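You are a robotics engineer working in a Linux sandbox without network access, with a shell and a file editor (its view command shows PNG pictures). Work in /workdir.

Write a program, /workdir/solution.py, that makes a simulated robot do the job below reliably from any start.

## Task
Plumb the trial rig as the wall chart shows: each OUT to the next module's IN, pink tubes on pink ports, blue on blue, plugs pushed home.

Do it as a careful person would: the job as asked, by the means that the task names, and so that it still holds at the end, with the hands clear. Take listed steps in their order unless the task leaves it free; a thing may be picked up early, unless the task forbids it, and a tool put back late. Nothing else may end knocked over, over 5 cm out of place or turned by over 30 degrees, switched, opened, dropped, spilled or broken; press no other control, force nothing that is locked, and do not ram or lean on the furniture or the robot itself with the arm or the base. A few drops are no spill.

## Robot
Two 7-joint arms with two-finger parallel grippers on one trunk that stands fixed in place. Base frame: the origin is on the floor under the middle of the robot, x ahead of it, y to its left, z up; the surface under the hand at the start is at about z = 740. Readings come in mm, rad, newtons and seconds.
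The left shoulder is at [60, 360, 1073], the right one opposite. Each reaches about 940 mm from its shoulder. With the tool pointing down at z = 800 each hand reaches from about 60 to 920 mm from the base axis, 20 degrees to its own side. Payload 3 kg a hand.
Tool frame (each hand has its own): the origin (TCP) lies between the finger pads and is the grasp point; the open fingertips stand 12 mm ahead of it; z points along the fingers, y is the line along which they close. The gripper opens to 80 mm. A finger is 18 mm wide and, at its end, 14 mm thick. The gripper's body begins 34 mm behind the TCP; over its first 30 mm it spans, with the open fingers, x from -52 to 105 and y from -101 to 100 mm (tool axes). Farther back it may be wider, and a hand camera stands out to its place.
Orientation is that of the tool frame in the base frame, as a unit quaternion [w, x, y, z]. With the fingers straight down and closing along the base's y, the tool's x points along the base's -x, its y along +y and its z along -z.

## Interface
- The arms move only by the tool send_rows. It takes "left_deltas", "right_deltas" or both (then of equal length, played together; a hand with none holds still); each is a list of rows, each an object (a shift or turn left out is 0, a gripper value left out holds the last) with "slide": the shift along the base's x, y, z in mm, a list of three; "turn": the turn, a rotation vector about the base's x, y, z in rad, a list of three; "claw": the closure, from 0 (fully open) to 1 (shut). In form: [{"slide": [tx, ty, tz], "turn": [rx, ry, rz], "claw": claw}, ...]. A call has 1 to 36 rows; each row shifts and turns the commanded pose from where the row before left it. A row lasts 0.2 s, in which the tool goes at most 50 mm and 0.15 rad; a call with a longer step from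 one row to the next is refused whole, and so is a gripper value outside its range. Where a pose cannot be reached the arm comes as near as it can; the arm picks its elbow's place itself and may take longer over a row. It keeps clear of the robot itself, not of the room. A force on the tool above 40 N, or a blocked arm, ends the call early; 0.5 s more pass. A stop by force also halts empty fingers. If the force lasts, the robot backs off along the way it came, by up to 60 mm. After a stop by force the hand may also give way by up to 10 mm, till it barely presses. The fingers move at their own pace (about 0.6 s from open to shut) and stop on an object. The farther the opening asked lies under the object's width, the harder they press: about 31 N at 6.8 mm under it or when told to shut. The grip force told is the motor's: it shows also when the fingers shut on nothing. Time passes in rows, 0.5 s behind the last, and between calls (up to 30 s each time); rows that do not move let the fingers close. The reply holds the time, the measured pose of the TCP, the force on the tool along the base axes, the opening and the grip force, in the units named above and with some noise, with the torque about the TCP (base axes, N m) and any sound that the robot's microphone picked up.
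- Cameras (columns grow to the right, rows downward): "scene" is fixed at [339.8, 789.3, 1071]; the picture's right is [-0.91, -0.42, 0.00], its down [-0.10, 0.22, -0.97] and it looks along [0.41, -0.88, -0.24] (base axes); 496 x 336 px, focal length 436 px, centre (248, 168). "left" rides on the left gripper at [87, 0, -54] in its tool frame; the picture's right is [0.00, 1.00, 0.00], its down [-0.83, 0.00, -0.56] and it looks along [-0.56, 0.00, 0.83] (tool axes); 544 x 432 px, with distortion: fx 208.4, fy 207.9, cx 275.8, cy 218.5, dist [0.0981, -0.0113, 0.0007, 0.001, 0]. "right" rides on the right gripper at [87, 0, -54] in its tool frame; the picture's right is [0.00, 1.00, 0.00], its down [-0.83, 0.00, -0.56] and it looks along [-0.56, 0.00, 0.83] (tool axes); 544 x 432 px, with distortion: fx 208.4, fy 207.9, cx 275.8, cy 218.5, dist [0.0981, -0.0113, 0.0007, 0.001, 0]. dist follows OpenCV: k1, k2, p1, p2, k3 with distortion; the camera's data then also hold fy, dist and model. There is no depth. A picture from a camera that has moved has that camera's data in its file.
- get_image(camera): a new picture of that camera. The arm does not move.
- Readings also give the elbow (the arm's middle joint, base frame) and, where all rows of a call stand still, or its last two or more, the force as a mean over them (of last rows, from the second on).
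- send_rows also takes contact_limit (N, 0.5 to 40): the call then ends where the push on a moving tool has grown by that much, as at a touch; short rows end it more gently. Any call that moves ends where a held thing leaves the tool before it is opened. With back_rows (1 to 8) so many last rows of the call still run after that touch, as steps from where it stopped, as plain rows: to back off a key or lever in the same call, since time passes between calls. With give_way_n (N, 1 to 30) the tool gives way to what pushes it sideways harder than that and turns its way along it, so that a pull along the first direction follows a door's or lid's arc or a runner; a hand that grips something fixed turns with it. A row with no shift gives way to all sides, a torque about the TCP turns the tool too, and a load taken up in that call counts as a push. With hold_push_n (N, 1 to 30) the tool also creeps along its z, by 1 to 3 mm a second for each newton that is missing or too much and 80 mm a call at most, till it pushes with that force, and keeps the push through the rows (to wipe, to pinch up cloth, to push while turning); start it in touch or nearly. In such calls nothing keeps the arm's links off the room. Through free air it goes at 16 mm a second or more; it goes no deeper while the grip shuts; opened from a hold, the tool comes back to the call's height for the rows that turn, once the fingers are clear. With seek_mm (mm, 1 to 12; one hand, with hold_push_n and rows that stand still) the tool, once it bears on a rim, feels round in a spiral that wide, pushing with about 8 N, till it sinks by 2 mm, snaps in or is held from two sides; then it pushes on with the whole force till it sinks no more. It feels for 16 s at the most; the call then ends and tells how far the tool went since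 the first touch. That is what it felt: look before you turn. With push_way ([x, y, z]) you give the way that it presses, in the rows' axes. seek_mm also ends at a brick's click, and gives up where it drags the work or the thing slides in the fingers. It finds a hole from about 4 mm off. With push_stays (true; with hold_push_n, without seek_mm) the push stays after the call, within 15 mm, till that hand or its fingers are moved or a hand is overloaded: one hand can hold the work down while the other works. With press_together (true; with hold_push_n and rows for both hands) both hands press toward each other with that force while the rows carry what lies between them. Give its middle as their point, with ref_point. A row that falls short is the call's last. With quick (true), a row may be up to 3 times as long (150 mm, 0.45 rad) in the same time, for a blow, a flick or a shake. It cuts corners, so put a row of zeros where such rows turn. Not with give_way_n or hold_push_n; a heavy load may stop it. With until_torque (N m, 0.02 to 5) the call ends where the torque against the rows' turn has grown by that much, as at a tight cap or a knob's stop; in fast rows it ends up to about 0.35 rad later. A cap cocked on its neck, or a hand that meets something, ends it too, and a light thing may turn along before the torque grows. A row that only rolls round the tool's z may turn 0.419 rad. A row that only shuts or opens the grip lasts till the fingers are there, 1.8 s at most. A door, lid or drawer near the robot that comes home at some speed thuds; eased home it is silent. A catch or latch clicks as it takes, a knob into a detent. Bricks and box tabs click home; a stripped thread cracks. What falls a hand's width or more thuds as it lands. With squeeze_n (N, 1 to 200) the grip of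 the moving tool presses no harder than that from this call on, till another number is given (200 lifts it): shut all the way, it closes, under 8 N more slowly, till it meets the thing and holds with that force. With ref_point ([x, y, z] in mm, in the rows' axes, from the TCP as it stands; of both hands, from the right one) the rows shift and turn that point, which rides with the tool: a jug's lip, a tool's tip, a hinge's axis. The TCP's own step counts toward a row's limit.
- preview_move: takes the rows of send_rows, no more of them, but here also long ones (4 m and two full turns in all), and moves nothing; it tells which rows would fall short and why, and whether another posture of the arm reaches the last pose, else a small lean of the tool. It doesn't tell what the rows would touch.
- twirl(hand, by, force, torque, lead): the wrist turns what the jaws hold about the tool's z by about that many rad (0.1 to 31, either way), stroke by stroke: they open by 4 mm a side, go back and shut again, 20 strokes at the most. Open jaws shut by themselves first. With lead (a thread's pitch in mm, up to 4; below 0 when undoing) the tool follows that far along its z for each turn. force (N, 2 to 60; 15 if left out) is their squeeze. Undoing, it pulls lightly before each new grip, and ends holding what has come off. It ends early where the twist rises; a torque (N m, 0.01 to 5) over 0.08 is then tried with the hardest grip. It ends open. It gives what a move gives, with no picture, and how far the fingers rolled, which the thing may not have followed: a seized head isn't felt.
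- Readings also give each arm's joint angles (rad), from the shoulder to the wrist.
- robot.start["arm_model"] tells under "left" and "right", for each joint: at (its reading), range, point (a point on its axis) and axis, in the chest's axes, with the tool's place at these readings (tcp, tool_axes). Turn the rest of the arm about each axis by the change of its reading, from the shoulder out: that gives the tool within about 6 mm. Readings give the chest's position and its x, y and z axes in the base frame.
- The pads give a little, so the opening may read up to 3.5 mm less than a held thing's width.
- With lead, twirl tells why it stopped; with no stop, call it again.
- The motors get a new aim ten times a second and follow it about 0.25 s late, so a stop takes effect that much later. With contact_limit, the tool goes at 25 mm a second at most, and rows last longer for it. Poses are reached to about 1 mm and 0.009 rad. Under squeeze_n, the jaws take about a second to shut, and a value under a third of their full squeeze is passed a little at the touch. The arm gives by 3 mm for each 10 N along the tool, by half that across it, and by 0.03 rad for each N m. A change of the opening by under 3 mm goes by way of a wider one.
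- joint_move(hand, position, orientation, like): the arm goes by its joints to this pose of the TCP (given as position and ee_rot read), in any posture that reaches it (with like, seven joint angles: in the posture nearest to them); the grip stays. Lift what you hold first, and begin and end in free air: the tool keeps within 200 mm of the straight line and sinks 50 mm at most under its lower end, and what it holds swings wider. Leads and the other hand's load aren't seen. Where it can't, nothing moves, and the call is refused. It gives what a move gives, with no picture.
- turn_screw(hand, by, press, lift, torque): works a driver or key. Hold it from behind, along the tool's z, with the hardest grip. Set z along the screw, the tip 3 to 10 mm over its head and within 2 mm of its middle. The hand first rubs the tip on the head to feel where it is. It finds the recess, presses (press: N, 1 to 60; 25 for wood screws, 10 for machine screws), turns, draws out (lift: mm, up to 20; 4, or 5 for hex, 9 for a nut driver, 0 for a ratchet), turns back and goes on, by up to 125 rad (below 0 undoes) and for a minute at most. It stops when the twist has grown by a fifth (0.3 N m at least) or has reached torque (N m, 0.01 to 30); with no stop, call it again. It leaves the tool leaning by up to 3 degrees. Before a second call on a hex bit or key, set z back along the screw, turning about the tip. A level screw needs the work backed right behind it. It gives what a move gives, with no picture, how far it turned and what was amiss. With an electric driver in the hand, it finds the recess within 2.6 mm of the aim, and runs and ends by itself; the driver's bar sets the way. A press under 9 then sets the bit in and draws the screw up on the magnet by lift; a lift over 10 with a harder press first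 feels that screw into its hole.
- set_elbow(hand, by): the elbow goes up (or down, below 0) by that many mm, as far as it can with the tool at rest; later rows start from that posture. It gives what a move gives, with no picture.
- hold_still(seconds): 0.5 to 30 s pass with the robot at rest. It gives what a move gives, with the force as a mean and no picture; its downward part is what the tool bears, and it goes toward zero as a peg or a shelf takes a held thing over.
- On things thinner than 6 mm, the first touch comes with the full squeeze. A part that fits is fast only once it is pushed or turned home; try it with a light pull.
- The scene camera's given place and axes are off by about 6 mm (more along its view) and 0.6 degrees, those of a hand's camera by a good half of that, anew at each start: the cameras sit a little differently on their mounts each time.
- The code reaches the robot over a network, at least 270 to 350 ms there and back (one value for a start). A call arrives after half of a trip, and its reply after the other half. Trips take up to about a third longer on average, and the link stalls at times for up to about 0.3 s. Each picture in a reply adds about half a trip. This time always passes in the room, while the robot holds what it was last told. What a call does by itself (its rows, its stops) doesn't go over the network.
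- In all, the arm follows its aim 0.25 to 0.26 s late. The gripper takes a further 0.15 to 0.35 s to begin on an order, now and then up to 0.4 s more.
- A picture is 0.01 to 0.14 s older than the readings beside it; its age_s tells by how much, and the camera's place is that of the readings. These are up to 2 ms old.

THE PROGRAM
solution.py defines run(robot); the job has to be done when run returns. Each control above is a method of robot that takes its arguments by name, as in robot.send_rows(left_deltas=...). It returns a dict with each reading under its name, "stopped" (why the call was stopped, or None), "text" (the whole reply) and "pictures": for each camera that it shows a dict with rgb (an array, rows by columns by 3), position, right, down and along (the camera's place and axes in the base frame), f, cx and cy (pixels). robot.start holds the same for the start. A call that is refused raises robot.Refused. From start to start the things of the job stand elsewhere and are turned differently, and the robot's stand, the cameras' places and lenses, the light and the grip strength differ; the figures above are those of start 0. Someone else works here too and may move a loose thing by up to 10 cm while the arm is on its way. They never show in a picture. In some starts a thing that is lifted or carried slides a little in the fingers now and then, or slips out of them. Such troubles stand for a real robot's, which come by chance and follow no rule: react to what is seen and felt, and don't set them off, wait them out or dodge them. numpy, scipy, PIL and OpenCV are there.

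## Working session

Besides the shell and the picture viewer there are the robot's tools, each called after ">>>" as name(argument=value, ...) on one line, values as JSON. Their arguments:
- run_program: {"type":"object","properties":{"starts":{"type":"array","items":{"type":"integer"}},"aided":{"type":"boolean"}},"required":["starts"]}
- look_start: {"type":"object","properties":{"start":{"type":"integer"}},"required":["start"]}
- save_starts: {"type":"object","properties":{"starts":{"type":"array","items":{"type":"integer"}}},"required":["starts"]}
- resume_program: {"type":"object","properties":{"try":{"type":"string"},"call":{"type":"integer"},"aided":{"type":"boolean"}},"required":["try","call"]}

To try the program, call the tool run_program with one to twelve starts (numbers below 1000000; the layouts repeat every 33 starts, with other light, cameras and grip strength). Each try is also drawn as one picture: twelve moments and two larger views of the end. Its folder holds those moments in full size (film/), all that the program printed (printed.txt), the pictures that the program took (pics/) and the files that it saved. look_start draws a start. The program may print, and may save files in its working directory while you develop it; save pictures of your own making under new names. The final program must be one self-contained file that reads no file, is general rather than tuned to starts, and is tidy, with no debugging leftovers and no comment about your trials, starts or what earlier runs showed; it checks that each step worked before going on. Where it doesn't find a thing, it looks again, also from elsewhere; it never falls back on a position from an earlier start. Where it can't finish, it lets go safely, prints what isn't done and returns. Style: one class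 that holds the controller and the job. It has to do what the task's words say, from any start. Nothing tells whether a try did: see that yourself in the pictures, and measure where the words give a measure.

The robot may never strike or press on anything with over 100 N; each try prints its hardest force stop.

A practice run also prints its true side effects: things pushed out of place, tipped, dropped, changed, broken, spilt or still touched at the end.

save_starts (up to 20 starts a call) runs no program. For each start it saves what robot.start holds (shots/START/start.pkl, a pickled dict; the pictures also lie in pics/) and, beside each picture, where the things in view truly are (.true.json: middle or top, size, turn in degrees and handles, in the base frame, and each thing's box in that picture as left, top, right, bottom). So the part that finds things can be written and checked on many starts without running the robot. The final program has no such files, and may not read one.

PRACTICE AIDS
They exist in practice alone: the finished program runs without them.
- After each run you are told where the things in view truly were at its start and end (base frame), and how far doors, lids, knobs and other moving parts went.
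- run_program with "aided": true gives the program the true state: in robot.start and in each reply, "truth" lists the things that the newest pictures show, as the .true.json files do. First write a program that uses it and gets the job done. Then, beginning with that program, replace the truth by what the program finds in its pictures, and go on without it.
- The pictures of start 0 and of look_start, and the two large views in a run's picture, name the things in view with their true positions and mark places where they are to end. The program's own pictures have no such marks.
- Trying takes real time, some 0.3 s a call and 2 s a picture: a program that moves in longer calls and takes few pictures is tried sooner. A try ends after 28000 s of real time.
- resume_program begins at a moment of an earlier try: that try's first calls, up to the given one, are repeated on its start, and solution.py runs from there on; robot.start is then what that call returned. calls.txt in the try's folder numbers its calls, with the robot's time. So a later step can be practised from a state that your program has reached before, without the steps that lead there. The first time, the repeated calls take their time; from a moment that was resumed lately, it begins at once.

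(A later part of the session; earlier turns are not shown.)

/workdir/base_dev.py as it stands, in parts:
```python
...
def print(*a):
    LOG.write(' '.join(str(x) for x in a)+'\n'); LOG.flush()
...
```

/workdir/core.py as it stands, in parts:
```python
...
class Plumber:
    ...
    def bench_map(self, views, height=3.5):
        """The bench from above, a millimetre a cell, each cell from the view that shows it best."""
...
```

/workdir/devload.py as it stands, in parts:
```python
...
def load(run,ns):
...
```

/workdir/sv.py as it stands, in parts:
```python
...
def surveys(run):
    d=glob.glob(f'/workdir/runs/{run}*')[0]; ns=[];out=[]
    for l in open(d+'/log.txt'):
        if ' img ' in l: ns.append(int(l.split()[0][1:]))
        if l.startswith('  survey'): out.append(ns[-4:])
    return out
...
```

```bash
cd /workdir && cat src/c_vision.py
```

```text
    # ------------------------------------------------------------------ pictures

    def make_view(self, hand, picture):
        """A picture with its camera, balanced so that the bench and the rig are grey."""
        rgb = np.asarray(picture["rgb"], np.float32)
        grey = np.median(rgb[:270].reshape(-1, 3), axis=0)
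        rgb = rgb * (grey.mean() / grey)
        red, green, blue = cv2.split(rgb)
        floor = 0.12 * grey.mean()
        return {
            "hand": hand,
            "place": np.asarray(picture["position"], float) - self.camera_bias[hand],
            "axes": np.column_stack([picture[k] for k in ("right", "down", "along")]),
            "focal": np.array([picture["f"], picture.get("fy", picture["f"])]),
            "centre": np.array([picture["cx"], picture["cy"]]),
            "dist": np.asarray(picture.get("dist", np.zeros(5)), float),
            "light": (red + green + blue) / (3 * grey.mean()),
            "pink": np.minimum(red - green, 6 * (blue - green) + floor) / (red + green + floor),
            "blue": (blue - np.maximum(red, green - floor)) / (blue + red + floor),
        }

    def camera(self, view):
        """The camera's place and axes, corrected for how it sits on its mount."""
        mount = self.mount[view["hand"]]
        turn = cv2.Rodrigues(mount[3:].copy())[0]
        return view["place"] + view["axes"] @ mount[:3], view["axes"] @ turn

    def project(self, view, points):
        """Pixel (column, row) of points in the base frame."""
        place, axes = self.camera(view)
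        local = (np.asarray(points) - place) @ axes
        depth = np.maximum(local[..., 2], 1e-3)
        x, y = local[..., 0] / depth, local[..., 1] / depth
        k1, k2, p1, p2, k3 = view["dist"]
        r2 = np.minimum(x * x + y * y, 4.0)
        gain = 1 + r2 * (k1 + r2 * (k2 + r2 * k3))
        column = x * gain + 2 * p1 * x * y + p2 * (r2 + 2 * x * x)
        row = y * gain + p1 * (r2 + 2 * y * y) + 2 * p2 * x * y
        return np.stack([column, row], axis=-1) * view["focal"] + view["centre"]

    @staticmethod
    def sample(image, pixels, outside=0.0):
        """Values of an image at a two-dimensional array of (column, row)."""
        pixels = np.clip(pixels, -9, 9999).astype(np.float32)
        return cv2.remap(image, pixels[..., 0], pixels[..., 1], cv2.INTER_LINEAR,
                         borderMode=cv2.BORDER_CONSTANT, borderValue=outside)

    def in_clear(self, view, pixels):
        """Which pixels lie in the picture and short of the hand's own fingers."""
        tips = view["place"] + view["axes"] @ FINGERTIPS_IN_CAMERA
        last_row = self.project(view, tips)[1] - 4
        width = view["light"].shape[1]
        return ((pixels[..., 0] > 2) & (pixels[..., 0] < width - 3)
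                & (pixels[..., 1] > 2) & (pixels[..., 1] < last_row))

    # ------------------------------------------------------------------ the rig

    def at(self, along, out, height):
        """The point so far along the row of ports, out from the face and over the bench."""
        inward = self.heading(self.rig[2])
        return (np.array([self.rig[0], self.rig[1], self.table]) + height * UP
                + np.multiply.outer(along, np.cross(inward, UP)) - np.multiply.outer(out, inward))

    def rig_coordinates(self, points):
        """How far points lie along the row of ports, and out from the face."""
        cos, sin = np.cos(self.rig[2]), np.sin(self.rig[2])
        x, y = np.moveaxis(np.asarray(points)[..., :2] - self.rig[:2], -1, 0)
        return x * sin - y * cos, -x * cos - y * sin

    @staticmethod
    def beside_rig(along):
        """How far beyond the rig's nearer end; below zero within its length."""
        return np.abs(along - PORT_OFFSETS[-1] / 2) - PORT_OFFSETS[-1] / 2 - RIG_OVERHANG

    def clearance(self, place, axes):
        """How far the hand in this pose keeps from the rig, its fittings and the plugs in it."""
        points = place + HAND_POINTS @ axes.T
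        along, out = self.rig_coordinates(points)
        height = points[:, 2] - self.table
        body = np.maximum(out, height - RIG_HEIGHT)
        fittings = np.maximum(out + RIG_FITTINGS[0], height - RIG_FITTINGS[1])
        room = np.maximum(np.minimum(body, fittings), self.beside_rig(along))
        if self.plugged:
            taken = PORT_OFFSETS[sorted(self.plugged)]
            beside = np.maximum(taken[0] - along, along - taken[-1]) - PLUG_RADIUS
            room = np.minimum(room, np.max([beside, out - 34, height - PORT_HEIGHT - PLUG_RADIUS + 1.5], axis=0))
        return room.min()

    def port(self, index):
        return self.at(PORT_OFFSETS[index], 0.0, PORT_HEIGHT)

    def search_rig(self, views):
        """Finds the row of coloured discs by its spacing; tells whether it was there."""
        cell, corner = 3.0, np.array([500.0, -600.0])
        x, y = np.meshgrid(corner[0] + cell * np.arange(170), corner[1] + cell * np.arange(400))
        level = np.stack([x, y, np.full_like(x, self.table + PORT_HEIGHT)], axis=-1)
        coloured, seen = np.zeros(x.shape, np.float32), np.zeros(x.shape, np.float32)
        for view in views:
            pixels = self.project(view, level)
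            strength = np.clip(np.maximum(view["pink"], view["blue"]) / 0.4, 0, 1)
            weight = self.in_clear(view, pixels) / np.linalg.norm(level - view["place"], axis=-1) ** 8
            weight = (weight * 400.0 ** 8).astype(np.float32)
            coloured += weight * self.sample(strength, pixels)
            seen += weight
        coloured = cv2.GaussianBlur(coloured / (seen + 1e-4), (0, 0), 1.0)
        between = (PORT_OFFSETS[1:] + PORT_OFFSETS[:-1]) / 2
        probes = [(u, 1.0) for u in PORT_OFFSETS] + [(u, -0.7) for u in between]
        probes += [(-35.0, -1.0), (PORT_OFFSETS[-1] + 35, -1.0)]
        cells = np.stack(np.meshgrid(np.arange(170), np.arange(400)), axis=-1)
        best = 0.0
        for yaw in np.radians(np.arange(-30, 30.1, 0.75)):
            step = np.array([np.sin(yaw), -np.cos(yaw)]) / cell
            score = sum(w * self.sample(coloured, cells + u * step) for u, w in probes)
            row, column = np.unravel_index(score.argmax(), score.shape)
            if score.max() > best:
                best, found = score.max(), np.array([x[row, column], y[row, column], yaw])
        if best > 7.0:
            self.rig = found
        return best > 7.0

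    def see_port(self, view, index):
        """(middle in the face's plane, colour) of a port's disc, or None if it is not plain."""
        across = np.cross(self.heading(self.rig[2]), UP)
        steps = np.arange(-22, 22.1, 0.4)
        a, b = np.meshgrid(steps, steps)
        pixels = self.project(view, self.port(index) + a[..., None] * across + b[..., None] * UP)
        if np.ptp(pixels[:, 55], axis=0).max() < 9:
            return None
        near = np.hypot(a, b) < 9
        patches = {c: self.sample(view[c], pixels) for c in COLOURS}
        colour = max(COLOURS, key=lambda c: patches[c][near].mean())
        level = np.percentile(patches[colour][near], 70)
        if level < 0.22:
            return None
        labels = ndimage.label(ndimage.binary_fill_holes(patches[colour] > level / 2))[0]
        blob = labels == np.bincount(labels[near & (labels > 0)]).argmax()
        contours = cv2.findContours(blob.astype(np.uint8), cv2.RETR_EXTERNAL, cv2.CHAIN_APPROX_NONE)
        rim = steps[contours[0][0][:, 0]]
        fit = np.linalg.lstsq(np.column_stack([2 * rim, np.ones(len(rim))]), (rim ** 2).sum(1), rcond=None)
        radii = np.linalg.norm(rim - fit[0][:2], axis=1)
        if abs(radii.mean() - PORT_RADIUS) > 1.5 or radii.std() > 0.45:
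            return None
        return self.port(index) + fit[0][0] * across + fit[0][1] * UP, colour

    def fit_rig(self, views):
        """Fits the rig's place and both cameras' mounts to the ports in the views."""

        def adopt(values):
            self.rig, self.table = values[:3], values[3]
            self.mount = {"left": values[4:10], "right": values[10:]}

        def misfit(values):
            adopt(values)
            errors = [(self.project(view, self.port(indices)) - pixels).ravel()
                      for view, indices, pixels in sightings]
            mounts = values[4:] * np.tile([0.02] * 3 + [10.0] * 3, 2)
            return np.concatenate(errors + [mounts, [0.05 * (values[3] - 740.0)]])

        for _ in range(3):
            sightings, votes = [], np.zeros((len(PORT_OFFSETS), 2))
            for view in views:
                seen = {i: self.see_port(view, i) for i in range(len(PORT_OFFSETS))}
                indices = [i for i in seen if seen[i]]
                for i in indices:
                    votes[i, COLOURS.index(seen[i][1])] += 1
                if indices:
                    sightings.append((view, indices, self.project(view, [seen[i][0] for i in indices])))
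            start = np.concatenate([self.rig, [self.table], self.mount["left"], self.mount["right"]])
            fit = least_squares(misfit, start, loss="soft_l1", f_scale=0.3, x_scale="jac")
            adopt(fit.x)
        self.port_colours = [COLOURS[v.argmax()] if v.any() else None for v in votes]
        return np.median(np.abs(fit.fun))
```

```bash
cd /workdir && cat src/d_plugs.py
```

```text
    # ------------------------------------------------------------------ plugs and tubes

    def coverage(self, view, pixels, centre, axis, outline):
        """How far each pixel is covered by a round, convex part of a plug."""
        side = np.cross(axis, UP)
        side /= np.linalg.norm(side)
        ring = np.outer(np.cos(RING), side) + np.outer(np.sin(RING), np.cross(side, axis))
        points = np.vstack([centre + place * axis + radius * ring for place, radius in outline])
        points = self.project(view, points)
        hull = points[cv2.convexHull(points.astype(np.float32), returnPoints=False)[:, 0]]
        edges = np.roll(hull, -1, axis=0) - hull
        normals = edges[:, ::-1] * [1, -1] / np.maximum(np.linalg.norm(edges, axis=1), 1e-6)[:, None]
        beyond = (pixels @ normals.T - (hull * normals).sum(1)).max(1)
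        return 0.5 - 0.5 * np.tanh(beyond / 1.3)

    def fit_plug(self, views, plug, slack, full_colour=None):
        """Fits a plug's outline to the views; slack is the doubt in x, y, z, yaw and pitch."""
        guess = np.array([*plug["centre"], plug["yaw"], plug["pitch"]])

        def model(view, pixels, values):
            centre, axis = values[:3], self.heading(*values[3:5])
            barrel = self.coverage(view, pixels, centre, axis, BARREL)
            if (self.camera(view)[0] - centre) @ axis < -10:
                barrel = barrel * (1 - self.coverage(view, pixels, centre, axis, NECK))
            return barrel

        def misfit(values):
            errors = [model(view, pixels, values) - seen for view, pixels, seen in patches]
            return np.concatenate(errors + [(values - guess) / slack])

        values = guess
        for _ in range(2):
            patches = []
            for view in views:
                middle = self.project(view, values[:3])
                reach = 17 * view["focal"][0] / np.linalg.norm(values[:3] - view["place"]) + 4
                steps = np.arange(-int(reach), int(reach) + 1)
                pixels = np.round(middle) + np.stack(np.meshgrid(steps, steps), axis=-1)
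                seen = self.sample(view[plug["colour"]], pixels).ravel()
                pixels = pixels.reshape(-1, 2)
                core = model(view, pixels, values) > 0.7
                level = full_colour or (max(np.percentile(seen[core], 70), 0.3) if core.any() else 0.5)
                patches.append((view, pixels, np.clip((seen / level - 0.15) / 0.7, 0, 1)))
            values = least_squares(misfit, values, x_scale=[1, 1, 1, 0.1, 0.1], max_nfev=25, ftol=1e-4).x
        match = []
        for view, pixels, seen in patches:
            drawn = model(view, pixels, values)
            match.append(np.minimum(drawn, seen).sum() / max(drawn.sum(), 1.0))
        return dict(plug, centre=values[:3], yaw=self.wrap(values[3]), pitch=values[4], match=min(match))

    def bench_map(self, views, height=3.5):
        """The bench from above, a millimetre a cell, each cell from the view that shows it best."""
        x, y = np.meshgrid(*(MAP_CORNER[i] + np.arange(MAP_SIZE[i]) for i in range(2)))
        level = np.stack([x, y, np.full_like(x, self.table + height)], axis=-1)
        layers = {name: np.zeros(x.shape, np.float32) for name in ("light",) + COLOURS}
        nearest, source = np.full(x.shape, np.inf), np.full(x.shape, -1)
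        along, out = self.rig_coordinates(level)
        for number, view in enumerate(views):
            pixels = self.project(view, level)
            distance = np.linalg.norm(level - view["place"], axis=-1)
            eye_along, eye_out = self.rig_coordinates(view["place"])
            crossing = eye_along + (along - eye_along) * eye_out / np.maximum(eye_out - out, 1.0)
            hidden = (out < 3) & (np.minimum(self.beside_rig(crossing), self.beside_rig(along)) < 3)
            better = self.in_clear(view, pixels) & ~hidden & (out > -110) & (distance < nearest)
            nearest[better], source[better] = distance[better], number
            for name, layer in layers.items():
                layer[better] = self.sample(view[name], pixels)[better]
        smooth = {name: cv2.GaussianBlur(layer, (0, 0), 1.0) for name, layer in layers.items()}
        disc = cv2.getStructuringElement(cv2.MORPH_ELLIPSE, (15, 15))
        floor = cv2.morphologyEx(smooth["light"], cv2.MORPH_OPEN, disc)
        ridge = np.clip((smooth["light"] / (floor + 0.05) - 1.02) / 0.25, 0, 1)
        pinkness = np.clip((smooth["pink"] - 0.01) / 0.03, 0, 1)
        chart = {"views": views, "source": source, "ridge": ridge, "floor": floor, "pink tube": ridge * pinkness,
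                 "blue tube": ridge * (1 - pinkness) * np.clip((smooth["blue"] + 0.025) / 0.025, 0, 1)}
        for colour in COLOURS:
            chart[colour + " barrel"] = np.clip((layers[colour] - 0.17) / 0.16, 0, 1)
        chart["things"] = np.max([chart[c + kind] for c in COLOURS for kind in (" barrel", " tube")], axis=0)
        return chart

    def read_map(self, layer, points):
        """Values of a map's layer at points (x, y) of the base frame."""
        cells = np.asarray(points)[..., :2] - MAP_CORNER
        flat = cells.reshape(-1, 2)
        values = ndimage.map_coordinates(layer, [flat[:, 1], flat[:, 0]], order=1, prefilter=False)
        return values.reshape(cells.shape[:-1])

    def find_plugs(self, chart):
        """The plugs that lie on the mapped bench."""
        yaws = np.radians(np.arange(0, 360, 10))
        turns = np.array([[np.cos(yaws), np.sin(yaws)], [-np.sin(yaws), np.cos(yaws)]]).transpose(2, 0, 1)

        def mean_over(layer, spots, lengthwise, crosswise):
            offsets = np.array([(a, b) for a in lengthwise for b in crosswise], float) @ turns
            return self.read_map(layer, spots[:, None, None] + offsets).mean(-1)

        plugs = []
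        for colour in COLOURS:
            barrel = chart[colour + " barrel"]
            solid = cv2.erode(barrel, np.ones((5, 5), np.uint8)) > 0.6
            spots = np.argwhere(solid[::2, ::2])[:, ::-1] * 2.0 + MAP_CORNER
            if not len(spots):
                continue
            score = (mean_over(barrel, spots, (-8, -3, 3, 8), (-4, 0, 4))
                     - 0.5 * mean_over(barrel, spots, (-15, 15), (-3, 3))
                     - 0.4 * mean_over(barrel, spots, (-5, 5), (-10, 10))
                     + 0.4 * mean_over(chart["ridge"], spots, (-15, -19, -23), (0,))
                     + 0.4 * mean_over(chart[colour + " tube"], spots, (-24, -30, -36), (0,)))
            best = score.max(1)
            while best.max() > 1.0:
                pick = best.argmax()
                column, row = (spots[pick] - MAP_CORNER).astype(int)
                view = chart["views"][chart["source"][row, column]]
                plug = {"colour": colour, "centre": np.array([*spots[pick], self.table + PLUG_RADIUS]),
                        "yaw": yaws[score[pick].argmax()], "pitch": 0.0}
                plug = self.fit_plug([view], plug, np.array([3.0, 3.0, 0.05, 0.15, 0.01]))
                pixels = self.project(view, np.column_stack([spots, np.full(len(spots), self.table + 3.5)]))
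                covered = self.coverage(view, pixels, plug["centre"], self.heading(plug["yaw"]), BARREL)
                best[(covered > 0.1) | (np.linalg.norm(spots - spots[pick], axis=1) < 5)] = 0
                fresh = all(np.linalg.norm(p["centre"] - plug["centre"]) > 9 for p in plugs)
                around = self.patch(plug["centre"], plug["yaw"], (-30, -15, 0, 15), (-14, 14))
                if fresh and plug["match"] > 0.55 and np.median(self.read_map(chart["floor"], around)) > 0.5:
                    plugs.append(dict(plug, view=view))
        return plugs

    def plug_in_port(self, view, index):
        """How far out from the face the middle of the plug in a port stands, or None if there is no plug."""
        inward = self.heading(self.rig[2])
        toward_eye = view["place"] - self.port(index)
        toward_eye -= (toward_eye @ inward) * inward
        outs = np.arange(12.0, 34.0, 0.25)
        line = self.port(index) + NECK[0][1] * toward_eye / np.linalg.norm(toward_eye) - np.outer(outs, inward)
        profile = self.sample(view[self.port_colours[index]], self.project(view, line)[None])[0]
        level = np.median(profile[outs < 17])
        barrel_end = outs[np.argmax(np.append(profile[:-1], 0) < level / 2)]
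        return barrel_end + BARREL[1][0] if level > 0.18 else None

    def tube_is_at(self, view, place, yaw):
        """Whether a tube runs through this place on the bench."""
        aside = np.arange(-12.0, 12.1, 0.5)
        grid = self.patch(place, yaw, (-6, -3, 0, 3, 6), aside).reshape(len(aside), -1, 2)
        pixels = self.project(view, np.dstack([grid, np.full(grid.shape[:2], self.table + 2.5)]))
        profile = self.sample(view["light"], pixels).mean(1)
        log('   ridge', profile[np.abs(aside) < 4].max() / np.percentile(profile, 30), aside[profile.argmax()])
        return profile[np.abs(aside) < 4].max() > 1.15 * np.percentile(profile, 30)

    def trace_tube(self, chart, plug, others):
        """Follows the tube behind a plug; gives (merit, other plug or None, path) for each way it may end."""
        evidence = np.maximum(chart[plug["colour"] + " tube"], 0.45 * chart["things"])
        evidence = cv2.GaussianBlur(evidence, (0, 0), 0.8)
        tails = [p["centre"][:2] - PLUG_TAIL * self.heading(p["yaw"])[:2] for p in [plug] + others]
        step, bends = 5.0, np.linspace(-0.44, 0.44, 23)
        shifts = np.repeat([-2.0, 0.0, 2.0], 3)
        paths = (tails[0] + np.outer(shifts, self.heading(plug["yaw"] + np.pi / 2)[:2]))[:, None]
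        yaw = plug["yaw"] + np.pi + np.tile([-0.15, 0.0, 0.15], 3)
        merit, bend, ends = np.zeros(9), np.zeros(9), {}
        for count in range(1, int((TUBE_LENGTH + 25) / step)):
            parent = np.repeat(np.arange(len(yaw)), len(bends))
            new_bend = np.tile(bends, len(yaw))
            yaw = yaw[parent] + new_bend
            stride = step * np.column_stack([np.cos(yaw), np.sin(yaw)])
            tips = paths[parent, -1] + stride
            merit = (merit[parent] + self.read_map(evidence, np.stack([tips, tips - stride / 2])).mean(0)
                     - 1.5 * new_bend ** 2 - 6.0 * (new_bend - bend[parent]) ** 2)
            order = np.argsort(-merit)[:2500]
            kinds = np.round(np.column_stack([tips[order] / 2.0, yaw[order] / 0.15])) @ [1e7, 1e3, 1.0]
            keep = order[np.sort(np.unique(kinds, return_index=True)[1])][:250]
            paths = np.concatenate([paths[parent[keep]], tips[keep, None]], axis=1)
            yaw, merit, bend = yaw[keep], merit[keep], new_bend[keep]
            if count * step < TUBE_LENGTH - 25:
                continue
            if count == int(TUBE_LENGTH / step) - 2 and merit[0] / count > 0.6:
                ends[None] = (merit[0] / count - 1, None, paths[0])
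            for number, other in enumerate(others):
                miss = np.linalg.norm(paths[:, -1] - tails[number + 1], axis=1)
                there = np.flatnonzero((miss < 5) & (np.cos(yaw - other["yaw"]) > 0.8))
                if len(there) and merit[there[0]] / count > ends.get(number, (0.45,))[0]:
                    ends[number] = (merit[there[0]] / count, other, paths[there[0]])
        return list(ends.values())

    def find_tubes(self, chart):
        """The loose jumpers, each with its colour, the plugs seen on it and its path."""
        plugs = self.find_plugs(chart)
        links = []
        for plug in plugs:
            others = [p for p in plugs if p is not plug and p["colour"] == plug["colour"]]
            links += [(merit, plug, other, path) for merit, other, path in self.trace_tube(chart, plug, others)]
        tubes, used = [], set()
        for merit, plug, other, path in sorted(links, key=lambda link: -link[0]):
            ends = [plug, other] if other else [plug]
            along, out = self.rig_coordinates(path)
            fastened = not other and ((out < 12) & (self.beside_rig(along) < 0)).any()
            repeated = not other and any(np.mean(cdist(path, t["path"]).min(1) < 4) > 0.5 for t in tubes)
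            if not (fastened or repeated or used & {id(end) for end in ends}):
                used |= {id(end) for end in ends}
                tubes.append({"colour": plug["colour"], "plugs": ends, "path": path, "merit": merit})
        return tubes
```

```bash
cd /workdir && cat src/e_grasp.py
```

```text
    # ------------------------------------------------------------------ handling

    def on_bench(self, point, axes, gap):
        """The TCP at which the fingertips rest on the bench to either side of a point."""
        drop = -12 * axes[2, 2] + 9 * abs(axes[2, 0]) + (gap / 2 + 12) * abs(axes[2, 1])
        lean = -axes[:, 1] * axes[2, 1] * (drop - PLUG_RADIUS)
        return np.array([point[0] + lean[0], point[1] + lean[1], self.table + drop])

    def grip_on_bench(self, hand, place, axes, widths):
        """Lowers the open fingers till they touch the bench, eases off and shuts them."""
        self.move(hand, (place + 14 * UP, axes), step=12)
        descent = [(place + height * UP, axes) for height in (10.0, 6.0, 3.0, 1.5, 0.5, -0.4, -1.2)]
        touched = self.drive({hand: descent}, step=3, contact_limit=3)
        log('   touch', self.pose(hand)[0] - place, bool(touched))
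        if self.pose(hand)[0][2] > place[2] + 2.0:
            raise Trouble("the fingers came down on something")
        self.drive({hand: [(self.pose(hand)[0] + (0.2 if touched else 0.5) * UP, self.aim[hand][1])]})
        log('   eased', self.pose(hand)[0] - place)
        self.grip(hand, widths)

    def barrel_grip(self, plug):
        """(place, axes, gap) for taking a lying plug clear of the rig, or None."""
        toward_face = np.sign(self.wrap(self.rig[2] - plug["yaw"]))
        ways = product(np.arange(0, 0.45, 0.04), GRIP_TILTS, (0.0, 0.05, 0.09))
        for skew, tilt, roll in sorted(ways, key=lambda way: way[0] + 3 * way[0] ** 2 + way[1] + 1.5 * way[2]):
            yaw, gap = plug["yaw"] + toward_face * skew, 18.5 + 22 * skew
            axes = self.tool_axes(yaw, tilt, toward_face * roll)
            place = self.on_bench(plug["centre"] - GRIP_BEHIND * self.heading(yaw), axes, gap)
            if self.clearance(place, axes) > 3.5:
                return place, axes, gap
        return None

    def take_plug(self, hand, plug, carry_height, aside=0.0):
        """Takes a plug that lies on the bench, after a second look at it from close by.

        The hand comes down so far aside along the row, and from there nudges a tube that is in its way.
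        """
        place, axes, gap = self.barrel_grip(plug)
        detour = self.at(aside, 0, 0) - self.at(0, 0, 0)
        self.work_with(hand, (place + detour + 115 * UP, axes), (place + detour + 40 * UP, axes), gap=gap)
        plug = self.fit_plug([self.look(hand)], plug, np.array([4.0, 4.0, 0.05, 0.1, 0.002]))
        log('   plug', rc(self, plug), truth_near(self, plug), 'tilt/roll', np.degrees(axes[2, :2]), 'gap', gap)
        way = self.barrel_grip(plug)
        if plug["match"] < 0.55 or way is None or np.linalg.norm(way[0] - place) > 7:
            raise Trouble("the plug is not where it was seen")
        if aside:
            self.move(hand, (way[0] + detour + 15 * UP, way[1]), step=12)
        self.grip_on_bench(hand, *way[:2], PLUG_WIDTHS)
        self.note_plug(hand, plug["colour"], plug["centre"], way[:2], carry_height)

    def note_plug(self, hand, colour, centre, home, carry_height):
        """Notes how the plug just gripped sits in the fingers, and where it may be laid down."""
        place, axes = self.pose(hand)
        forward = np.cross(axes[:, 1], UP)
        self.held = {"hand": hand, "widths": PLUG_WIDTHS, "home": home, "carry height": carry_height,
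                     "colour": colour, "centre": (centre - place) @ axes * [1, 0, 1],
                     "axis": forward @ axes / np.linalg.norm(forward)}

    def lift(self, height, step):
        hand = self.held["hand"]
        place, axes = self.aim[hand]
        self.move(hand, (np.array([place[0], place[1], self.table + height]), axes), step=step)

    def put_back(self):
        """Lowers the held jumper to the bench again."""
        hand, (place, axes) = self.held["hand"], self.held["home"]
        here, level = self.aim[hand], self.table + self.held["carry height"]
        route = [(np.append(here[0][:2], level), here[1]), (np.append(place[:2], level), axes),
                 (place + 14 * UP, axes)]
        if not self.drive({hand: route}, step=25):
            self.drive({hand: [(place + 2 * UP, axes)]}, step=2, contact_limit=3)

    def check_held(self):
        """Looks at how the plug sits in the fingers, and allows for it if it has slid."""
        held = self.held
        view = self.look(held["hand"])
        place, axes = self.pose(held["hand"])
        axis = axes @ held["axis"]
        guess = {"colour": held["colour"], "centre": place + axes @ held["centre"],
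                 "yaw": np.arctan2(axis[1], axis[0]), "pitch": np.arcsin(axis[2])}
        plug = self.fit_plug([view], guess, np.array([0.5, 0.5, 2.0, 0.02, 0.1]), full_colour=0.25)
        centre, axis = (plug["centre"] - place) @ axes * [1, 0, 1], self.heading(guess["yaw"], plug["pitch"]) @ axes
        log('   held', held["centre"], '->', centre, 'pitch', guess["pitch"] * 57.3, plug["pitch"] * 57.3, plug["match"], truth_held(self, held["hand"]))
        if np.linalg.norm(centre - held["centre"] + PLUG_TIP * (axis - held["axis"])) > 3.2:
            held.update(centre=centre, axis=axis)
            log('   ADOPT')
        pitch = (self.insertion_axes() @ held["axis"])[2]
        if plug["match"] < 0.6 or held["centre"][2] > 14 or abs(pitch) > 0.15:
            raise Trouble("the plug sits badly in the fingers")

    def insertion_axes(self):
        """The hand's axes that hold the plug square to the face, as nearly as the rig leaves room for."""
        tilt = np.arctan2(self.held["axis"][2], -self.held["axis"][0])
        return self.tool_axes(self.rig[2], np.clip(tilt, 0.13, 0.55))

    def insert(self, index):
        """Pushes the held plug into a port till it snaps home, and lets go of it."""
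        hand, inward = self.held["hand"], self.heading(self.rig[2])
        for _ in range(3):
            axes = self.tool_axes(self.rig[2], GRIP_TILTS[0])
            self.move(hand, (self.at(PORT_OFFSETS[index], 75, 39), axes), step=20)
            self.check_held()
            axes, tip = self.insertion_axes(), self.held["centre"] + PLUG_TIP * self.held["axis"]
            place = self.port(index) - axes @ tip
            self.move(hand, (place - 40 * inward, axes), (place - 12 * inward, axes), step=15)
            self.move(hand, (place - 3 * inward, axes), step=5)
            self.heard = ""
            self.send(**{hand + "_deltas": [{}] * 6}, hold_push_n=15, seek_mm=5, push_way=inward.tolist())
            self.track(hand, 1.0)
            place, axes = self.pose(hand)
            log('   insert', index, (place + axes @ tip - self.port(index)) @ self.tool_axes(self.rig[2], 0) * [-1, 1, -1], self.heard)
            if "snap" in self.heard:
                self.plugged[index] = PLUG_HOME
                self.let_go(hand)
                return
            self.move(hand, (place - 15 * inward, axes), step=5)
        raise Trouble("a plug would not go into its port")

    def unplug(self, index):
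        """Draws a plug out of its port again and keeps it in the fingers."""
        hand, inward = self.hand_for(self.port(index)), self.heading(self.rig[2])
        axes = self.tool_axes(self.rig[2], GRIP_TILTS[0])
        centre = self.port(index) - self.plugged[index] * inward
        place = centre - (GRIP_BEHIND + 0.5) * inward + 7 * UP
        self.work_with(hand, (place + 120 * UP - 35 * inward, axes), (place + 30 * UP - 3 * inward, axes), gap=20)
        self.move(hand, (place + 14 * UP, axes), step=12)
        self.drive({hand: [(place, axes)]}, step=2.5, contact_limit=4)
        self.grip(hand, PLUG_WIDTHS)
        self.note_plug(hand, self.port_colours[index], centre, self.vacancy, HANGING_HEIGHT)
        del self.plugged[index]
        self.move(hand, (self.pose(hand)[0] - 14 * inward, axes), step=3)
        self.move(hand, (self.at(PORT_OFFSETS[index], 80, 75), axes), step=15)

    def let_go(self, hand):
        """Opens the fingers a little and draws the hand up, away from the rig."""
        self.held = None
        self.set_gap(hand, 19)
        place, axes = self.pose(hand)
        back = -self.heading(self.rig[2]) * (self.rig_coordinates(place)[1] < 45)
        rise = max(self.table + 150 - place[2], 25.0)
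        self.drive({hand: [(place + 20 * UP + 8 * back, axes), (place + rise * UP + 35 * back, axes)]}, step=30)

    def pinch_way(self, chart, tube):
        """The best way to pinch a tube: a clear spot on one of its legs, well back from the plug."""
        path = tube["path"]
        covered = np.mean(self.read_map(chart[tube["colour"] + " tube"], path) < 0.3)
        ways = []
        for i in range(5, len(path) - 5):
            run = (path[i - 2] - path[i + 2]) * (1 if i < len(path) / 2 else -1)
            toward_plug = np.arctan2(run[1], run[0])
            yaw = self.wrap(2 * toward_plug) / 2
            axes = self.tool_axes(yaw, 0.0)
            place = self.on_bench(path[i], axes, 17)
            fingers = self.patch(place, yaw, np.arange(-10, 11, 2), np.r_[-24:-7:2, 8:25:2])
            unknown = self.read_map(chart["floor"], fingers) < 0.5
            crowding = np.mean(self.read_map(chart["things"], fingers) + unknown)
            on_tube = self.read_map(chart[tube["colour"] + " tube"], path[i - 1:i + 2]).mean()
            doubled = (np.linalg.norm(path - path[i], axis=1) < 16).sum() > 7
            outlying = max(self.beside_rig(self.rig_coordinates(place)[0]), 0)
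            chord = path[-1 - i] - path[i]
            cost = (20 * crowding + abs(min(i, len(path) - 1 - i) - 10) / 10 + abs(yaw) / 2 + 5 * covered
                    + 2 * (1 - on_tube) + 3 * doubled + outlying / 50
                    + sum(np.linalg.norm(place - miss) < 15 for miss in self.misses))
            if self.clearance(place, axes) > 8:
                ways.append({"cost": cost, "place": place, "axes": axes,
                             "side": np.sign(run[0] * chord[1] - run[1] * chord[0]),
                             "laid axes": self.tool_axes(np.clip(yaw - toward_plug, -1.6, 1.6), 0.0)})
        return min(ways, key=lambda way: way["cost"], default=None)

    def parking_spot(self, chart, hand):
        """The freest spot at the bench's front that this hand reaches, near the middle if it can be."""

        def cost(spot):
            area = self.patch(spot, 0.0, np.arange(-85, 106, 3), np.arange(-57, 58, 3))
            return 300 * self.read_map(chart["things"], area).mean() + abs(spot[1]) / 1000

        spots = [np.array([PARKING_X, y]) for y in np.arange(-380.0, 381.0, 10.0) if self.reaches(hand, y)]
        return min(spots, key=cost)

    def park(self, chart, way):
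        """Lifts a jumper by its tube and lays it down at the bench's front, its plugs toward the rig."""
        place, axes = way["place"], way["axes"]
        hand = self.hand_for(place)
        spot = self.parking_spot(chart, hand)
        log('  park', way["cost"], place, '->', spot, way["side"])
        self.work_with(hand, (place + 115 * UP, axes), (place + 40 * UP, axes), gap=17)
        self.misses.append(place)
        if not self.tube_is_at(self.look(hand), place, np.arctan2(-axes[1, 0], -axes[0, 0])):
            raise Trouble("the tube is no longer where it was")
        self.grip_on_bench(hand, place, axes, TUBE_WIDTHS)
        self.misses.pop()
        self.held = {"hand": hand, "widths": TUBE_WIDTHS, "home": (place, axes), "carry height": 200.0}
        self.lift(200.0, step=30)
        axes, aside = way["laid axes"], np.array([0.0, way["side"], 0.0])
        down = self.on_bench(spot, axes, 4) - 25 * aside + 2 * UP
        self.move(hand, (down + [30, 0, 186] + 60 * aside, axes))
        stations = (down + [15, 0, 100] + 60 * aside, down + 20 * UP + 15 * aside, down)
        self.move(hand, *[(station, axes) for station in stations], step=25)
        self.let_go(hand)
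```

```bash
cd /workdir && cat src/f_job.py tail.py; cat build.py dev_hooks.py dev_run.py sv.py summ.sh devload.py
```

```text
    # ------------------------------------------------------------------ the job

    def find_rig(self):
        """Finds the ports, and calibrates both hand cameras on them."""
        views = []
        for out, height, spread in ((170, 290, 160), (230, 340, 230), (130, 260, 130)):
            views += self.look_with_both(out, height, 0.1, spread=spread)
            if not self.search_rig(views):
                continue
            self.fit_rig(views)
            if not all(self.port_colours):
                continue
            views += self.look_with_both(160, 190, 0.15, yaw=0.55, spread=150)
            views += self.look_with_both(160, 190, 0.15, yaw=-0.55, spread=230)
            views += self.look_with_both(180, 130, 0.4, spread=160)
            views += self.look_with_both(110, 230, -0.1, spread=160)
            if self.fit_rig(views) < 0.4 and all(self.port_colours):
                log('rig', self.rig[:2], self.rig[2] * 57.3, self.table, len(views), ''.join(c[0] for c in self.port_colours))
                return
        raise Trouble("the rig's ports were not found")

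    def connections(self):
        """The pairs of ports to join, in an order that leaves each jumper's second plug room to land.

        A module's OUTs stand next to the following one's INs. The work goes from both ends of the rig
        toward the widest pair, whose own span is room enough.
        """
        pairs = []
        for first in range(0, len(PORT_OFFSETS), 4):
            pairs += [(out, into) for into in (first + 2, first + 3) for out in (first, first + 1)
                      if self.port_colours[out] == self.port_colours[into]]
        widest = max(pairs, key=lambda pair: pair[1] - pair[0])
        split = pairs.index(widest)
        return pairs[:split] + [pair[::-1] for pair in pairs[:split:-1]] + [widest]

    def survey(self, variant):
        """Maps the bench and finds the loose jumpers on it."""
        out, spread = SURVEYS[variant % len(SURVEYS)]
        views = self.look_with_both(out, 280, -0.05, spread=spread)
        front = self.rig_coordinates([PARKING_X - 50, 0.0])[1]
        views += self.look_with_both(front, 280, -0.3, spread=spread)
        for hand in HANDS:
            self.reset_posture(hand)
        chart = self.bench_map(views)
        tubes = self.find_tubes(chart)
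        log('  survey', [(t['colour'][0], len(t['plugs']), int(self.curl(t)), *np.round(self.rig_coordinates(t['path'].mean(0))).astype(int).tolist()) for t in tubes])
        return chart, tubes

    def plugged_beyond(self, first, second):
        """How far the plugs in the rig stand beyond the first port, counted toward the second."""
        return np.sign(second - first) * (PORT_OFFSETS[list(self.plugged)] - PORT_OFFSETS[first])

    def curl(self, tube):
        """Whether a jumper's plugs are bent to the left of its loop (1), to the right (-1) or hardly at all (0)."""
        if len(tube["plugs"]) < 2:
            return 0
        path = tube["path"]
        x, y = path[0] + path[-1] - 2 * path[len(path) // 2]
        bend = np.mean([self.wrap(plug["yaw"] - np.arctan2(y, x)) for plug in tube["plugs"]])
        return np.sign(bend) * (abs(bend) > 0.25)

    def free_plug(self, chart, tube, tubes, hand, toward):
        """The plug to hold a jumper by, so that the other trails toward one side, if it can be taken as it lies."""
        if len(tube["plugs"]) < 2 or any(cdist(tube["path"], t["path"]).min() < 4 for t in tubes if t is not tube):
            return None
        leftward = np.cross(UP, sum(self.heading(p["yaw"]) for p in tube["plugs"]))
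        plug, other = sorted(tube["plugs"], key=lambda p: -toward * p["centre"] @ leftward)
        fingers = self.patch(plug["centre"], plug["yaw"], np.arange(-18, 7, 2), np.r_[-24:-11:2, 12:25:2])
        along = self.rig_coordinates(plug["centre"])[0]
        free = (self.read_map(chart["things"], fingers).mean() < 0.01 and plug["match"] > 0.75
                and max(abs(plug["yaw"]), abs(other["yaw"])) < 1.5
                and (plug["centre"][0] < PARKING_X + 120 or self.beside_rig(along) < -35)
                and all(np.linalg.norm(plug["centre"] - miss) > 8 for miss in self.misses)
                and self.reaches(hand, plug["centre"][1]) and self.barrel_grip(plug) is not None)
        return plug if free else None

    def fetch(self, first, second, plain):
        """Clears the bench before two ports, and takes a jumper of their colour by one plug.

        A bent jumper lands well only when held by the plug inside its bend, so it is used where that is
        the plug to hold, unless a plain one is asked for.
        """
        colour, hand, toward = self.port_colours[first], self.hand_for(self.port(first)), np.sign(second - first)
        loose = (len(PORT_OFFSETS) - len(self.plugged)) // 2

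        def in_the_way(tube):
            along, out = self.rig_coordinates(np.vstack([tube["path"]] + [p["centre"][:2] for p in tube["plugs"]]))
            return ((toward * (along - PORT_OFFSETS[first]) < WORKING_WIDTH) & (out < WORKING_DEPTH)).any()

        def merit(tube):
            return -abs(self.curl(tube)) if plain else toward * self.curl(tube)

        doubts = 0
        for _ in range(16):
            chart, tubes = self.survey(self.variant)
            if len(tubes) < loose and doubts < len(SURVEYS) - 1:
                doubts += 1
                self.variant += 1
                continue
            fitting = [t for t in tubes if t["colour"] == colour]
            fitting = [t for t in fitting if merit(t) == max(map(merit, fitting))]
            ready = [(t, self.free_plug(chart, t, tubes, hand, toward)) for t in fitting]
            tube, plug = max([pair for pair in ready if pair[1]], default=(None, None),
                             key=lambda pair: toward * pair[1]["centre"][1] + 250 * in_the_way(pair[0]))
            to_move = [t for t in tubes if t is not tube and in_the_way(t)]
            if plug and not to_move:
                self.misses.append(plug["centre"])
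                self.take_plug(hand, plug, HANGING_HEIGHT)
                self.misses.pop()
                self.vacancy = self.held["home"]
                return
            ways = [way for way in (self.pinch_way(chart, t) for t in to_move or fitting) if way]
            if not ways:
                self.variant += 1
                raise Trouble(f"no {colour} jumper can be taken")
            self.park(chart, min(ways, key=lambda way: way["cost"]))
        raise Trouble("the bench could not be cleared")

    def lay_and_insert(self, first, second, lead):
        """Lowers the hanging jumper past the first port, so that its other plug lands there, and plugs this one in."""
        hand, along, toward = self.held["hand"], PORT_OFFSETS[first], np.sign(second - first)
        beyond = self.plugged_beyond(first, second)
        lead = min([lead, *(beyond[beyond > 120] - 88)])
        self.lift(HANGING_HEIGHT, step=30)
        axes = self.insertion_axes()
        self.move(hand, (self.at(along + toward * lead, 90, HANGING_HEIGHT - 10), axes))
        stations = ((lead, 70, 170), (lead - 20, 65, 100), (lead / 3, 68, 75), (0, 70, 75))
        self.move(hand, *[(self.at(along + toward * past, out, height), axes) for past, out, height in stations],
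                  step=25)
        self.insert(first)

    def find_other_plug(self, first, toward, hand):
        """The free plug of the jumper that hangs from a port."""
        colour, along = self.port_colours[first], PORT_OFFSETS[first]
        bend = self.at(along + toward * 25, 145, 0)
        for ahead, out, height in ((95, 140, 180), (60, 110, 220)):
            self.work_with(hand, self.viewpoint(along + toward * ahead, out, height, 0.05), gap=80)
            chart = self.bench_map([self.look(hand)])
            loose = [p["centre"] for t in self.find_tubes(chart) if len(t["plugs"]) == 2 for p in t["plugs"]]
            plugs = [p for p in self.find_plugs(chart) if p["colour"] == colour
                     and all(np.linalg.norm(p["centre"] - centre) > 5 for centre in loose)]
            log('  other', [rc(self, p) for p in plugs])
            strays = [np.linalg.norm(p["centre"] - 130 * self.heading(p["yaw"]) - bend) for p in plugs]
            if plugs and min(strays) < 110:
                return plugs[np.argmin(strays)]
        raise Trouble("the jumper's other plug was not found")

    def insert_other_plug(self, first, second):
        """Takes the free plug of the jumper that hangs from one port, and plugs it into the other."""
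        hand, toward = self.hand_for(self.port(second)), np.sign(second - first)
        plug = self.find_other_plug(first, toward, hand)
        along = self.rig_coordinates(plug["centre"])[0]
        room = toward * (along - PORT_OFFSETS[first]) - self.plugged_beyond(first, second)
        behind, ahead = min(room[room >= 0], default=np.inf), min(-room[room < 0], default=np.inf)
        if behind < 10 or ahead < 24 or self.beside_rig(along) > -20 or self.barrel_grip(plug) is None:
            raise Trouble("the jumper's other plug lies badly")
        self.take_plug(hand, plug, CARRY_HEIGHT, aside=toward * max(34 - behind, 0))
        self.lift(CARRY_HEIGHT, step=15)
        self.insert(second)

    def joined(self, *ports):
        return all(self.plugged.get(i, np.inf) < PLUG_PROUD for i in ports)

    def connect(self, first, second):
        """Joins two ports with a jumper, going on from whatever state they are in."""
        tries = 0
        for _ in range(24):
            if self.joined(first, second) or self.reading["t"] > TIME_ALLOWED:
                return
            proud = [i for i in (first, second) if i in self.plugged and not self.joined(i)]
            try:
                if proud:
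                    self.unplug(proud[0])
                    self.insert(proud[0])
                elif second in self.plugged:
                    self.unplug(second)
                    self.make_safe()
                elif first not in self.plugged:
                    self.fetch(first, second, plain=tries >= 3 * len(LEADS))
                    tries = 0
                    self.lay_and_insert(first, second, LEADS[0])
                else:
                    tries += 1
                    self.finish_or_lay_anew(first, second, tries)
            except Trouble as trouble:
                print(f"Ports {first + 1} and {second + 1}: {trouble}.")
                log('TROUBLE', first, second, trouble)
                self.make_safe()
                self.inspect()

    def finish_or_lay_anew(self, first, second, tries):
        """Tries twice for the other plug, then lays the jumper in another way, and at last returns it to the bench."""
        if tries % 3:
            self.insert_other_plug(first, second)
            return
        self.unplug(first)
        if tries // 3 < len(LEADS):
            self.lay_and_insert(first, second, LEADS[tries // 3])
        else:
            self.make_safe()

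    def make_safe(self):
        """Lays down whatever is held, and brings both hands up."""
        if self.held and self.gap(self.held["hand"]) > TUBE_WIDTHS[0]:
            self.put_back()
        holder = self.held and self.held["hand"]
        for hand in HANDS:
            if hand == holder or self.pose(hand)[0][2] < self.table + 140:
                self.let_go(hand)

    def rest(self, hand):
        """Takes a hand up and to its own side, out of the way."""
        place = np.array([430.0, 500.0 if hand == "left" else -500.0, self.table + 280])
        if np.linalg.norm(self.aim[hand][0] - place) > 20:
            self.drive({hand: [(place, self.tool_axes(0.0, 0.0))]})

    def work_with(self, hand, *route, **options):
        """Takes one hand along a route, with the other one at rest."""
        self.rest(HANDS[1 - HANDS.index(hand)])
        self.move(hand, *route, **options)

    def inspect(self):
        """Looks at which ports hold a plug and how deep; looks again from elsewhere if that is a surprise."""
        found = {}
        for out, height, spread in ((110, 230, 150), (125, 210, 180)):
            views = self.look_with_both(out, height, -0.1, spread=spread)
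            for i in range(len(PORT_OFFSETS)):
                depth = self.plug_in_port(views[2 * i // len(PORT_OFFSETS)], i)
                if depth is not None:
                    found[i] = min(depth, found.get(i, np.inf))
            log('  ends', [round(float(found[i]), 1) if i in found else None for i in range(16)], 'CHANGED' if set(found) != set(self.plugged) else '')
            if found.keys() == self.plugged.keys() and all(depth < PLUG_PROUD for depth in found.values()):
                break
        self.plugged = found

    def plumb(self):
        """Does the job, leaves the hands clear and says what is not done."""
        try:
            self.find_rig()
            for _ in range(3):
                for first, second in self.connections():
                    log('CONNECT', first, second)
                    self.connect(first, second)
                self.inspect()
                if self.joined(*range(len(PORT_OFFSETS))):
                    break
        except (Trouble, self.robot.Refused) as trouble:
            print(f"Stopped: {trouble}.")
            for hand in HANDS:
                self.track(hand, 1.0)
        self.make_safe()
        for hand in HANDS:
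            self.rest(hand)
        undone = [str(i + 1) for i in range(len(PORT_OFFSETS)) if not self.joined(i)]
        log('DONE', sorted(self.plugged))
        print(f"Not done: no plug is home in ports {', '.join(undone)}." if undone else "All plugs are home.")


def run(robot):
    Plumber(robot).plumb()
import glob,sys,re
src=''.join(open(p).read() for p in sorted(glob.glob('/workdir/src/*.py')))
clean=''.join(l for l in src.splitlines(True) if not re.match(r'\s*log\(',l))
open('/workdir/core.py','w').write(clean)
if sys.argv[1:]==['final']:
    open('/workdir/solution.py','w').write(clean+open('/workdir/tail.py').read())
elif len(sys.argv)>1:
    open('/workdir/solution.py','w').write(src+''.join(open(p).read() for p in sys.argv[1:]))

import time as _time, pickle as _pickle
np.set_printoptions(precision=1,suppress=True,linewidth=220)
_LOG=open('log.txt','w')
def log(*a):
    _LOG.write(' '.join(str(round(float(x),2)) if isinstance(x,(float,np.floating)) else str(x) for x in a)+'\n'); _LOG.flush()
class Spy:
    def __init__(s,robot):
        s.r=robot; s.start=robot.start; s.Refused=robot.Refused; s.n=0; s.truth=robot.start.get('truth'); s.pics=[]
    def __getattr__(s,k):
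        f=getattr(s.r,k)
        def g(**kw):
            r=f(**kw); s.n+=1
            if r.get('truth'): s.truth=r['truth']
            if k=='get_image':
                log('  #%d img %s'%(s.n,kw['camera']))
                c=dict(r['pictures'][kw['camera']]); cv2.imwrite('v%03d.png'%s.n,np.ascontiguousarray(c.pop('rgb')[:,:,::-1])); _pickle.dump((kw['camera'],c,s.state(),s.truth),open('v%03d.pkl'%s.n,'wb'))
            elif 'left_position' in r:
                hs=[h for h in HANDS if h+'_deltas' in kw or kw.get('hand')==h]
                ex=[x[:90] for x in r['text'].split('\n') if not x.startswith(('t:','left_','right_','chest','left joints','right joints'))]
                log('  #%d t%.0f'%(s.n,r['t']),*['%s %s F%s g%.1f'%(h[0],r[h+'_position'],r[h+'_ft_force'],r[h+'_finger_gap']) for h in hs],*ex)
            return r
        return g
    def attach(s,p):
        s.state=lambda:dict(rig=p.rig,table=p.table,mount=dict(p.mount),bias=p.camera_bias,reading={k:v for k,v in p.reading.items() if k not in('pictures','arm_model')},colours=p.port_colours,more=dict(plugged=dict(p.plugged),held=p.held,misses=list(p.misses),variant=p.variant))
def plugs_true(spy):
    T=spy.truth if isinstance(spy.truth,list) else (spy.truth or {}).get('things',[])
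    return [t for t in T if 'plug' in t['name']]
def truth_near(p,q):
    T=plugs_true(p.robot)
    if not T: return ''
    t=min(T,key=lambda t:np.linalg.norm(q['centre']-t['centre']))
    d=q['centre']-t['centre']
    if np.linalg.norm(d)>15: return ''
    return 'err %s %.0f'%(d,p.wrap(q['yaw']-np.radians(t['yaw']+90))*57.3)
def rc(p,q):
    a,o=p.rig_coordinates(q['centre']); return '(%s a%.0f o%.0f h%.0f yaw%.0f p%.0f m%.2f)'%(q['colour'],a,o,q['centre'][2]-p.table,p.wrap(q['yaw']-p.rig[2])*57.3,q['pitch']*57.3,q['match'])
def truth_held(p,hand):
    place,ax=p.pose(hand)
    return ['true %s tilt %d'%((t['centre']-place)@ax,t['tilt']) for t in plugs_true(p.robot) if np.linalg.norm(t['centre']-place)<25]
def run(robot):
    spy=Spy(robot); p=Plumber(spy); spy.attach(p)
    p.plumb()
import sys,re
from devload import *
import dbg
def surveys(run):
    d=glob.glob(f'/workdir/runs/{run}*')[0]; ns=[];out=[]
    for l in open(d+'/log.txt'):
        if ' img ' in l: ns.append(int(l.split()[0][1:]))
        if l.startswith('  survey'): out.append(ns[-4:])
    return out
if __name__=='__main__':
    S=surveys(sys.argv[1]);ims=[]
    for k in map(int,sys.argv[2].split(',')):
        p,V=load(sys.argv[1],S[k]);ch=p.bench_map(V);T=p.find_tubes(ch)
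        P=p.find_plugs(ch)
        print(k,S[k],[(q['colour'][0],q['centre'][:2].round().tolist(),round(q['match'],2)) for q in P])
        ims.append(dbg.draw(p,ch,T,[q for q in P if not any(np.allclose(q['centre'],e['centre']) for t in T for e in t['plugs'])])[120:,70:970])
    if len(ims)%2: ims.append(0*ims[0])
    cv2.imwrite('view/a.png',np.vstack([np.hstack(ims[i:i+2]) for i in range(0,len(ims),2)]))
#!/bin/bash
for d in $(ls -d runs/$1_start* | sort -t t -k3 -n); do echo "$d parks $(grep -c '^  park' $d/log.txt) surveys $(grep -c '^  survey' $d/log.txt) adopt $(grep -c ADOPT $d/log.txt) nosnap $(grep '^   insert' $d/log.txt | grep -vc snap) trouble $(grep -c TROUBLE $d/log.txt) changed $(grep -c CHANGED $d/log.txt) $(grep '^rig' $d/log.txt) done $(grep DONE $d/log.txt | tr -cd , | wc -c)+1 max $(grep '^  ends' $d/log.txt | tail -1 | grep -oE '[0-9]+\.[0-9]' | sort -n | tail -1)"; done
import pickle,glob,cv2,numpy as np,core
np.set_printoptions(precision=1,suppress=True,linewidth=200)
def load(run,ns):
    d=glob.glob(f'/workdir/runs/{run}*')[0]
    out=[]
    for n in ns:
        cam,c,st,tr=pickle.load(open(f'{d}/v{n:03d}.pkl','rb'))
        c['rgb']=cv2.imread(f'{d}/v{n:03d}.png')[:,:,::-1].copy();out.append((cam,c,st,tr))
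    p=core.Plumber.__new__(core.Plumber);st=out[-1][2]
    p.rig,p.table,p.mount,p.camera_bias,p.reading,p.port_colours=st['rig'],st['table'],st['mount'],st['bias'],st['reading'],st['colours']
    p.__dict__.update(st.get('more',{}))
    V=[dict(p.make_view(cam,c),rgb=c['rgb'],truth=tr,reading=st['reading']) for cam,c,st,tr in out]
    return p,V
```

```bash
cd /workdir && cat dbg.py && python3 build.py && cat > t11.py <<'E'
from sv import *
import sys
S=surveys(sys.argv[1]); k=int(sys.argv[2])
p,V=load(sys.argv[1],S[k]);ch=p.bench_map(V)
print(p.rig,[v['place'] for v in V])
src=ch['source']
col=np.array([[255,0,0],[0,255,0],[0,0,255],[255,255,0],[0,0,0]],np.uint8)[src]
fl=np.clip(ch['floor']*160,0,255).astype(np.uint8)
im=np.hstack([col,np.dstack([fl]*3)])
im=cv2.resize(im,None,fx=0.6,fy=0.6)
top=np.hstack([cv2.resize(v['rgb'][:,:,::-1],(426,338)) for v in V[2:]])
cv2.imwrite('view/a.png',np.vstack([im,top]))
E
python3 t11.py 021_start62 0
```

```text
import numpy as np, cv2, core
def draw(p,chart,tubes,lone=(),s=1.0):
    im=np.dstack([np.maximum(chart['blue tube']*.7,chart['blue barrel']),chart['ridge']*.35,np.maximum(chart['pink tube']*.7,chart['pink barrel'])])*255
    im=im.transpose(1,0,2)[::-1,::-1].astype(np.uint8).copy()
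    px=lambda q:(int(round(core.MAP_SIZE[1]-1-(q[1]-core.MAP_CORNER[1]))),int(round(core.MAP_SIZE[0]-1-(q[0]-core.MAP_CORNER[0]))))
    for t in tubes:
        cv2.polylines(im,[np.array([px(q) for q in t['path']])],False,(0,255,0),1)
        cv2.putText(im,'%.2f'%t['merit'],px(t['path'][len(t['path'])//2]-[14,-14]),0,.4,(255,255,255))
    for q,c in [(q,(255,255,255)) for t in tubes for q in t['plugs']]+[(q,(0,255,255)) for q in lone]:
        cv2.line(im,px(q['centre']),px(q['centre']+20*p.heading(q['yaw'])),c,1);cv2.circle(im,px(q['centre']),2 if c[0] else 12,c,1)
    return cv2.resize(im,None,fx=s,fy=s,interpolation=cv2.INTER_AREA)
[764.1 175.8   0. ] [array([ 582.3,   60.7, 1018.9]), array([ 586.8, -271.3, 1019. ]), array([ 347.3,   53.2, 1021.1]), array([ 351.7, -273.8, 1019.4])]
```

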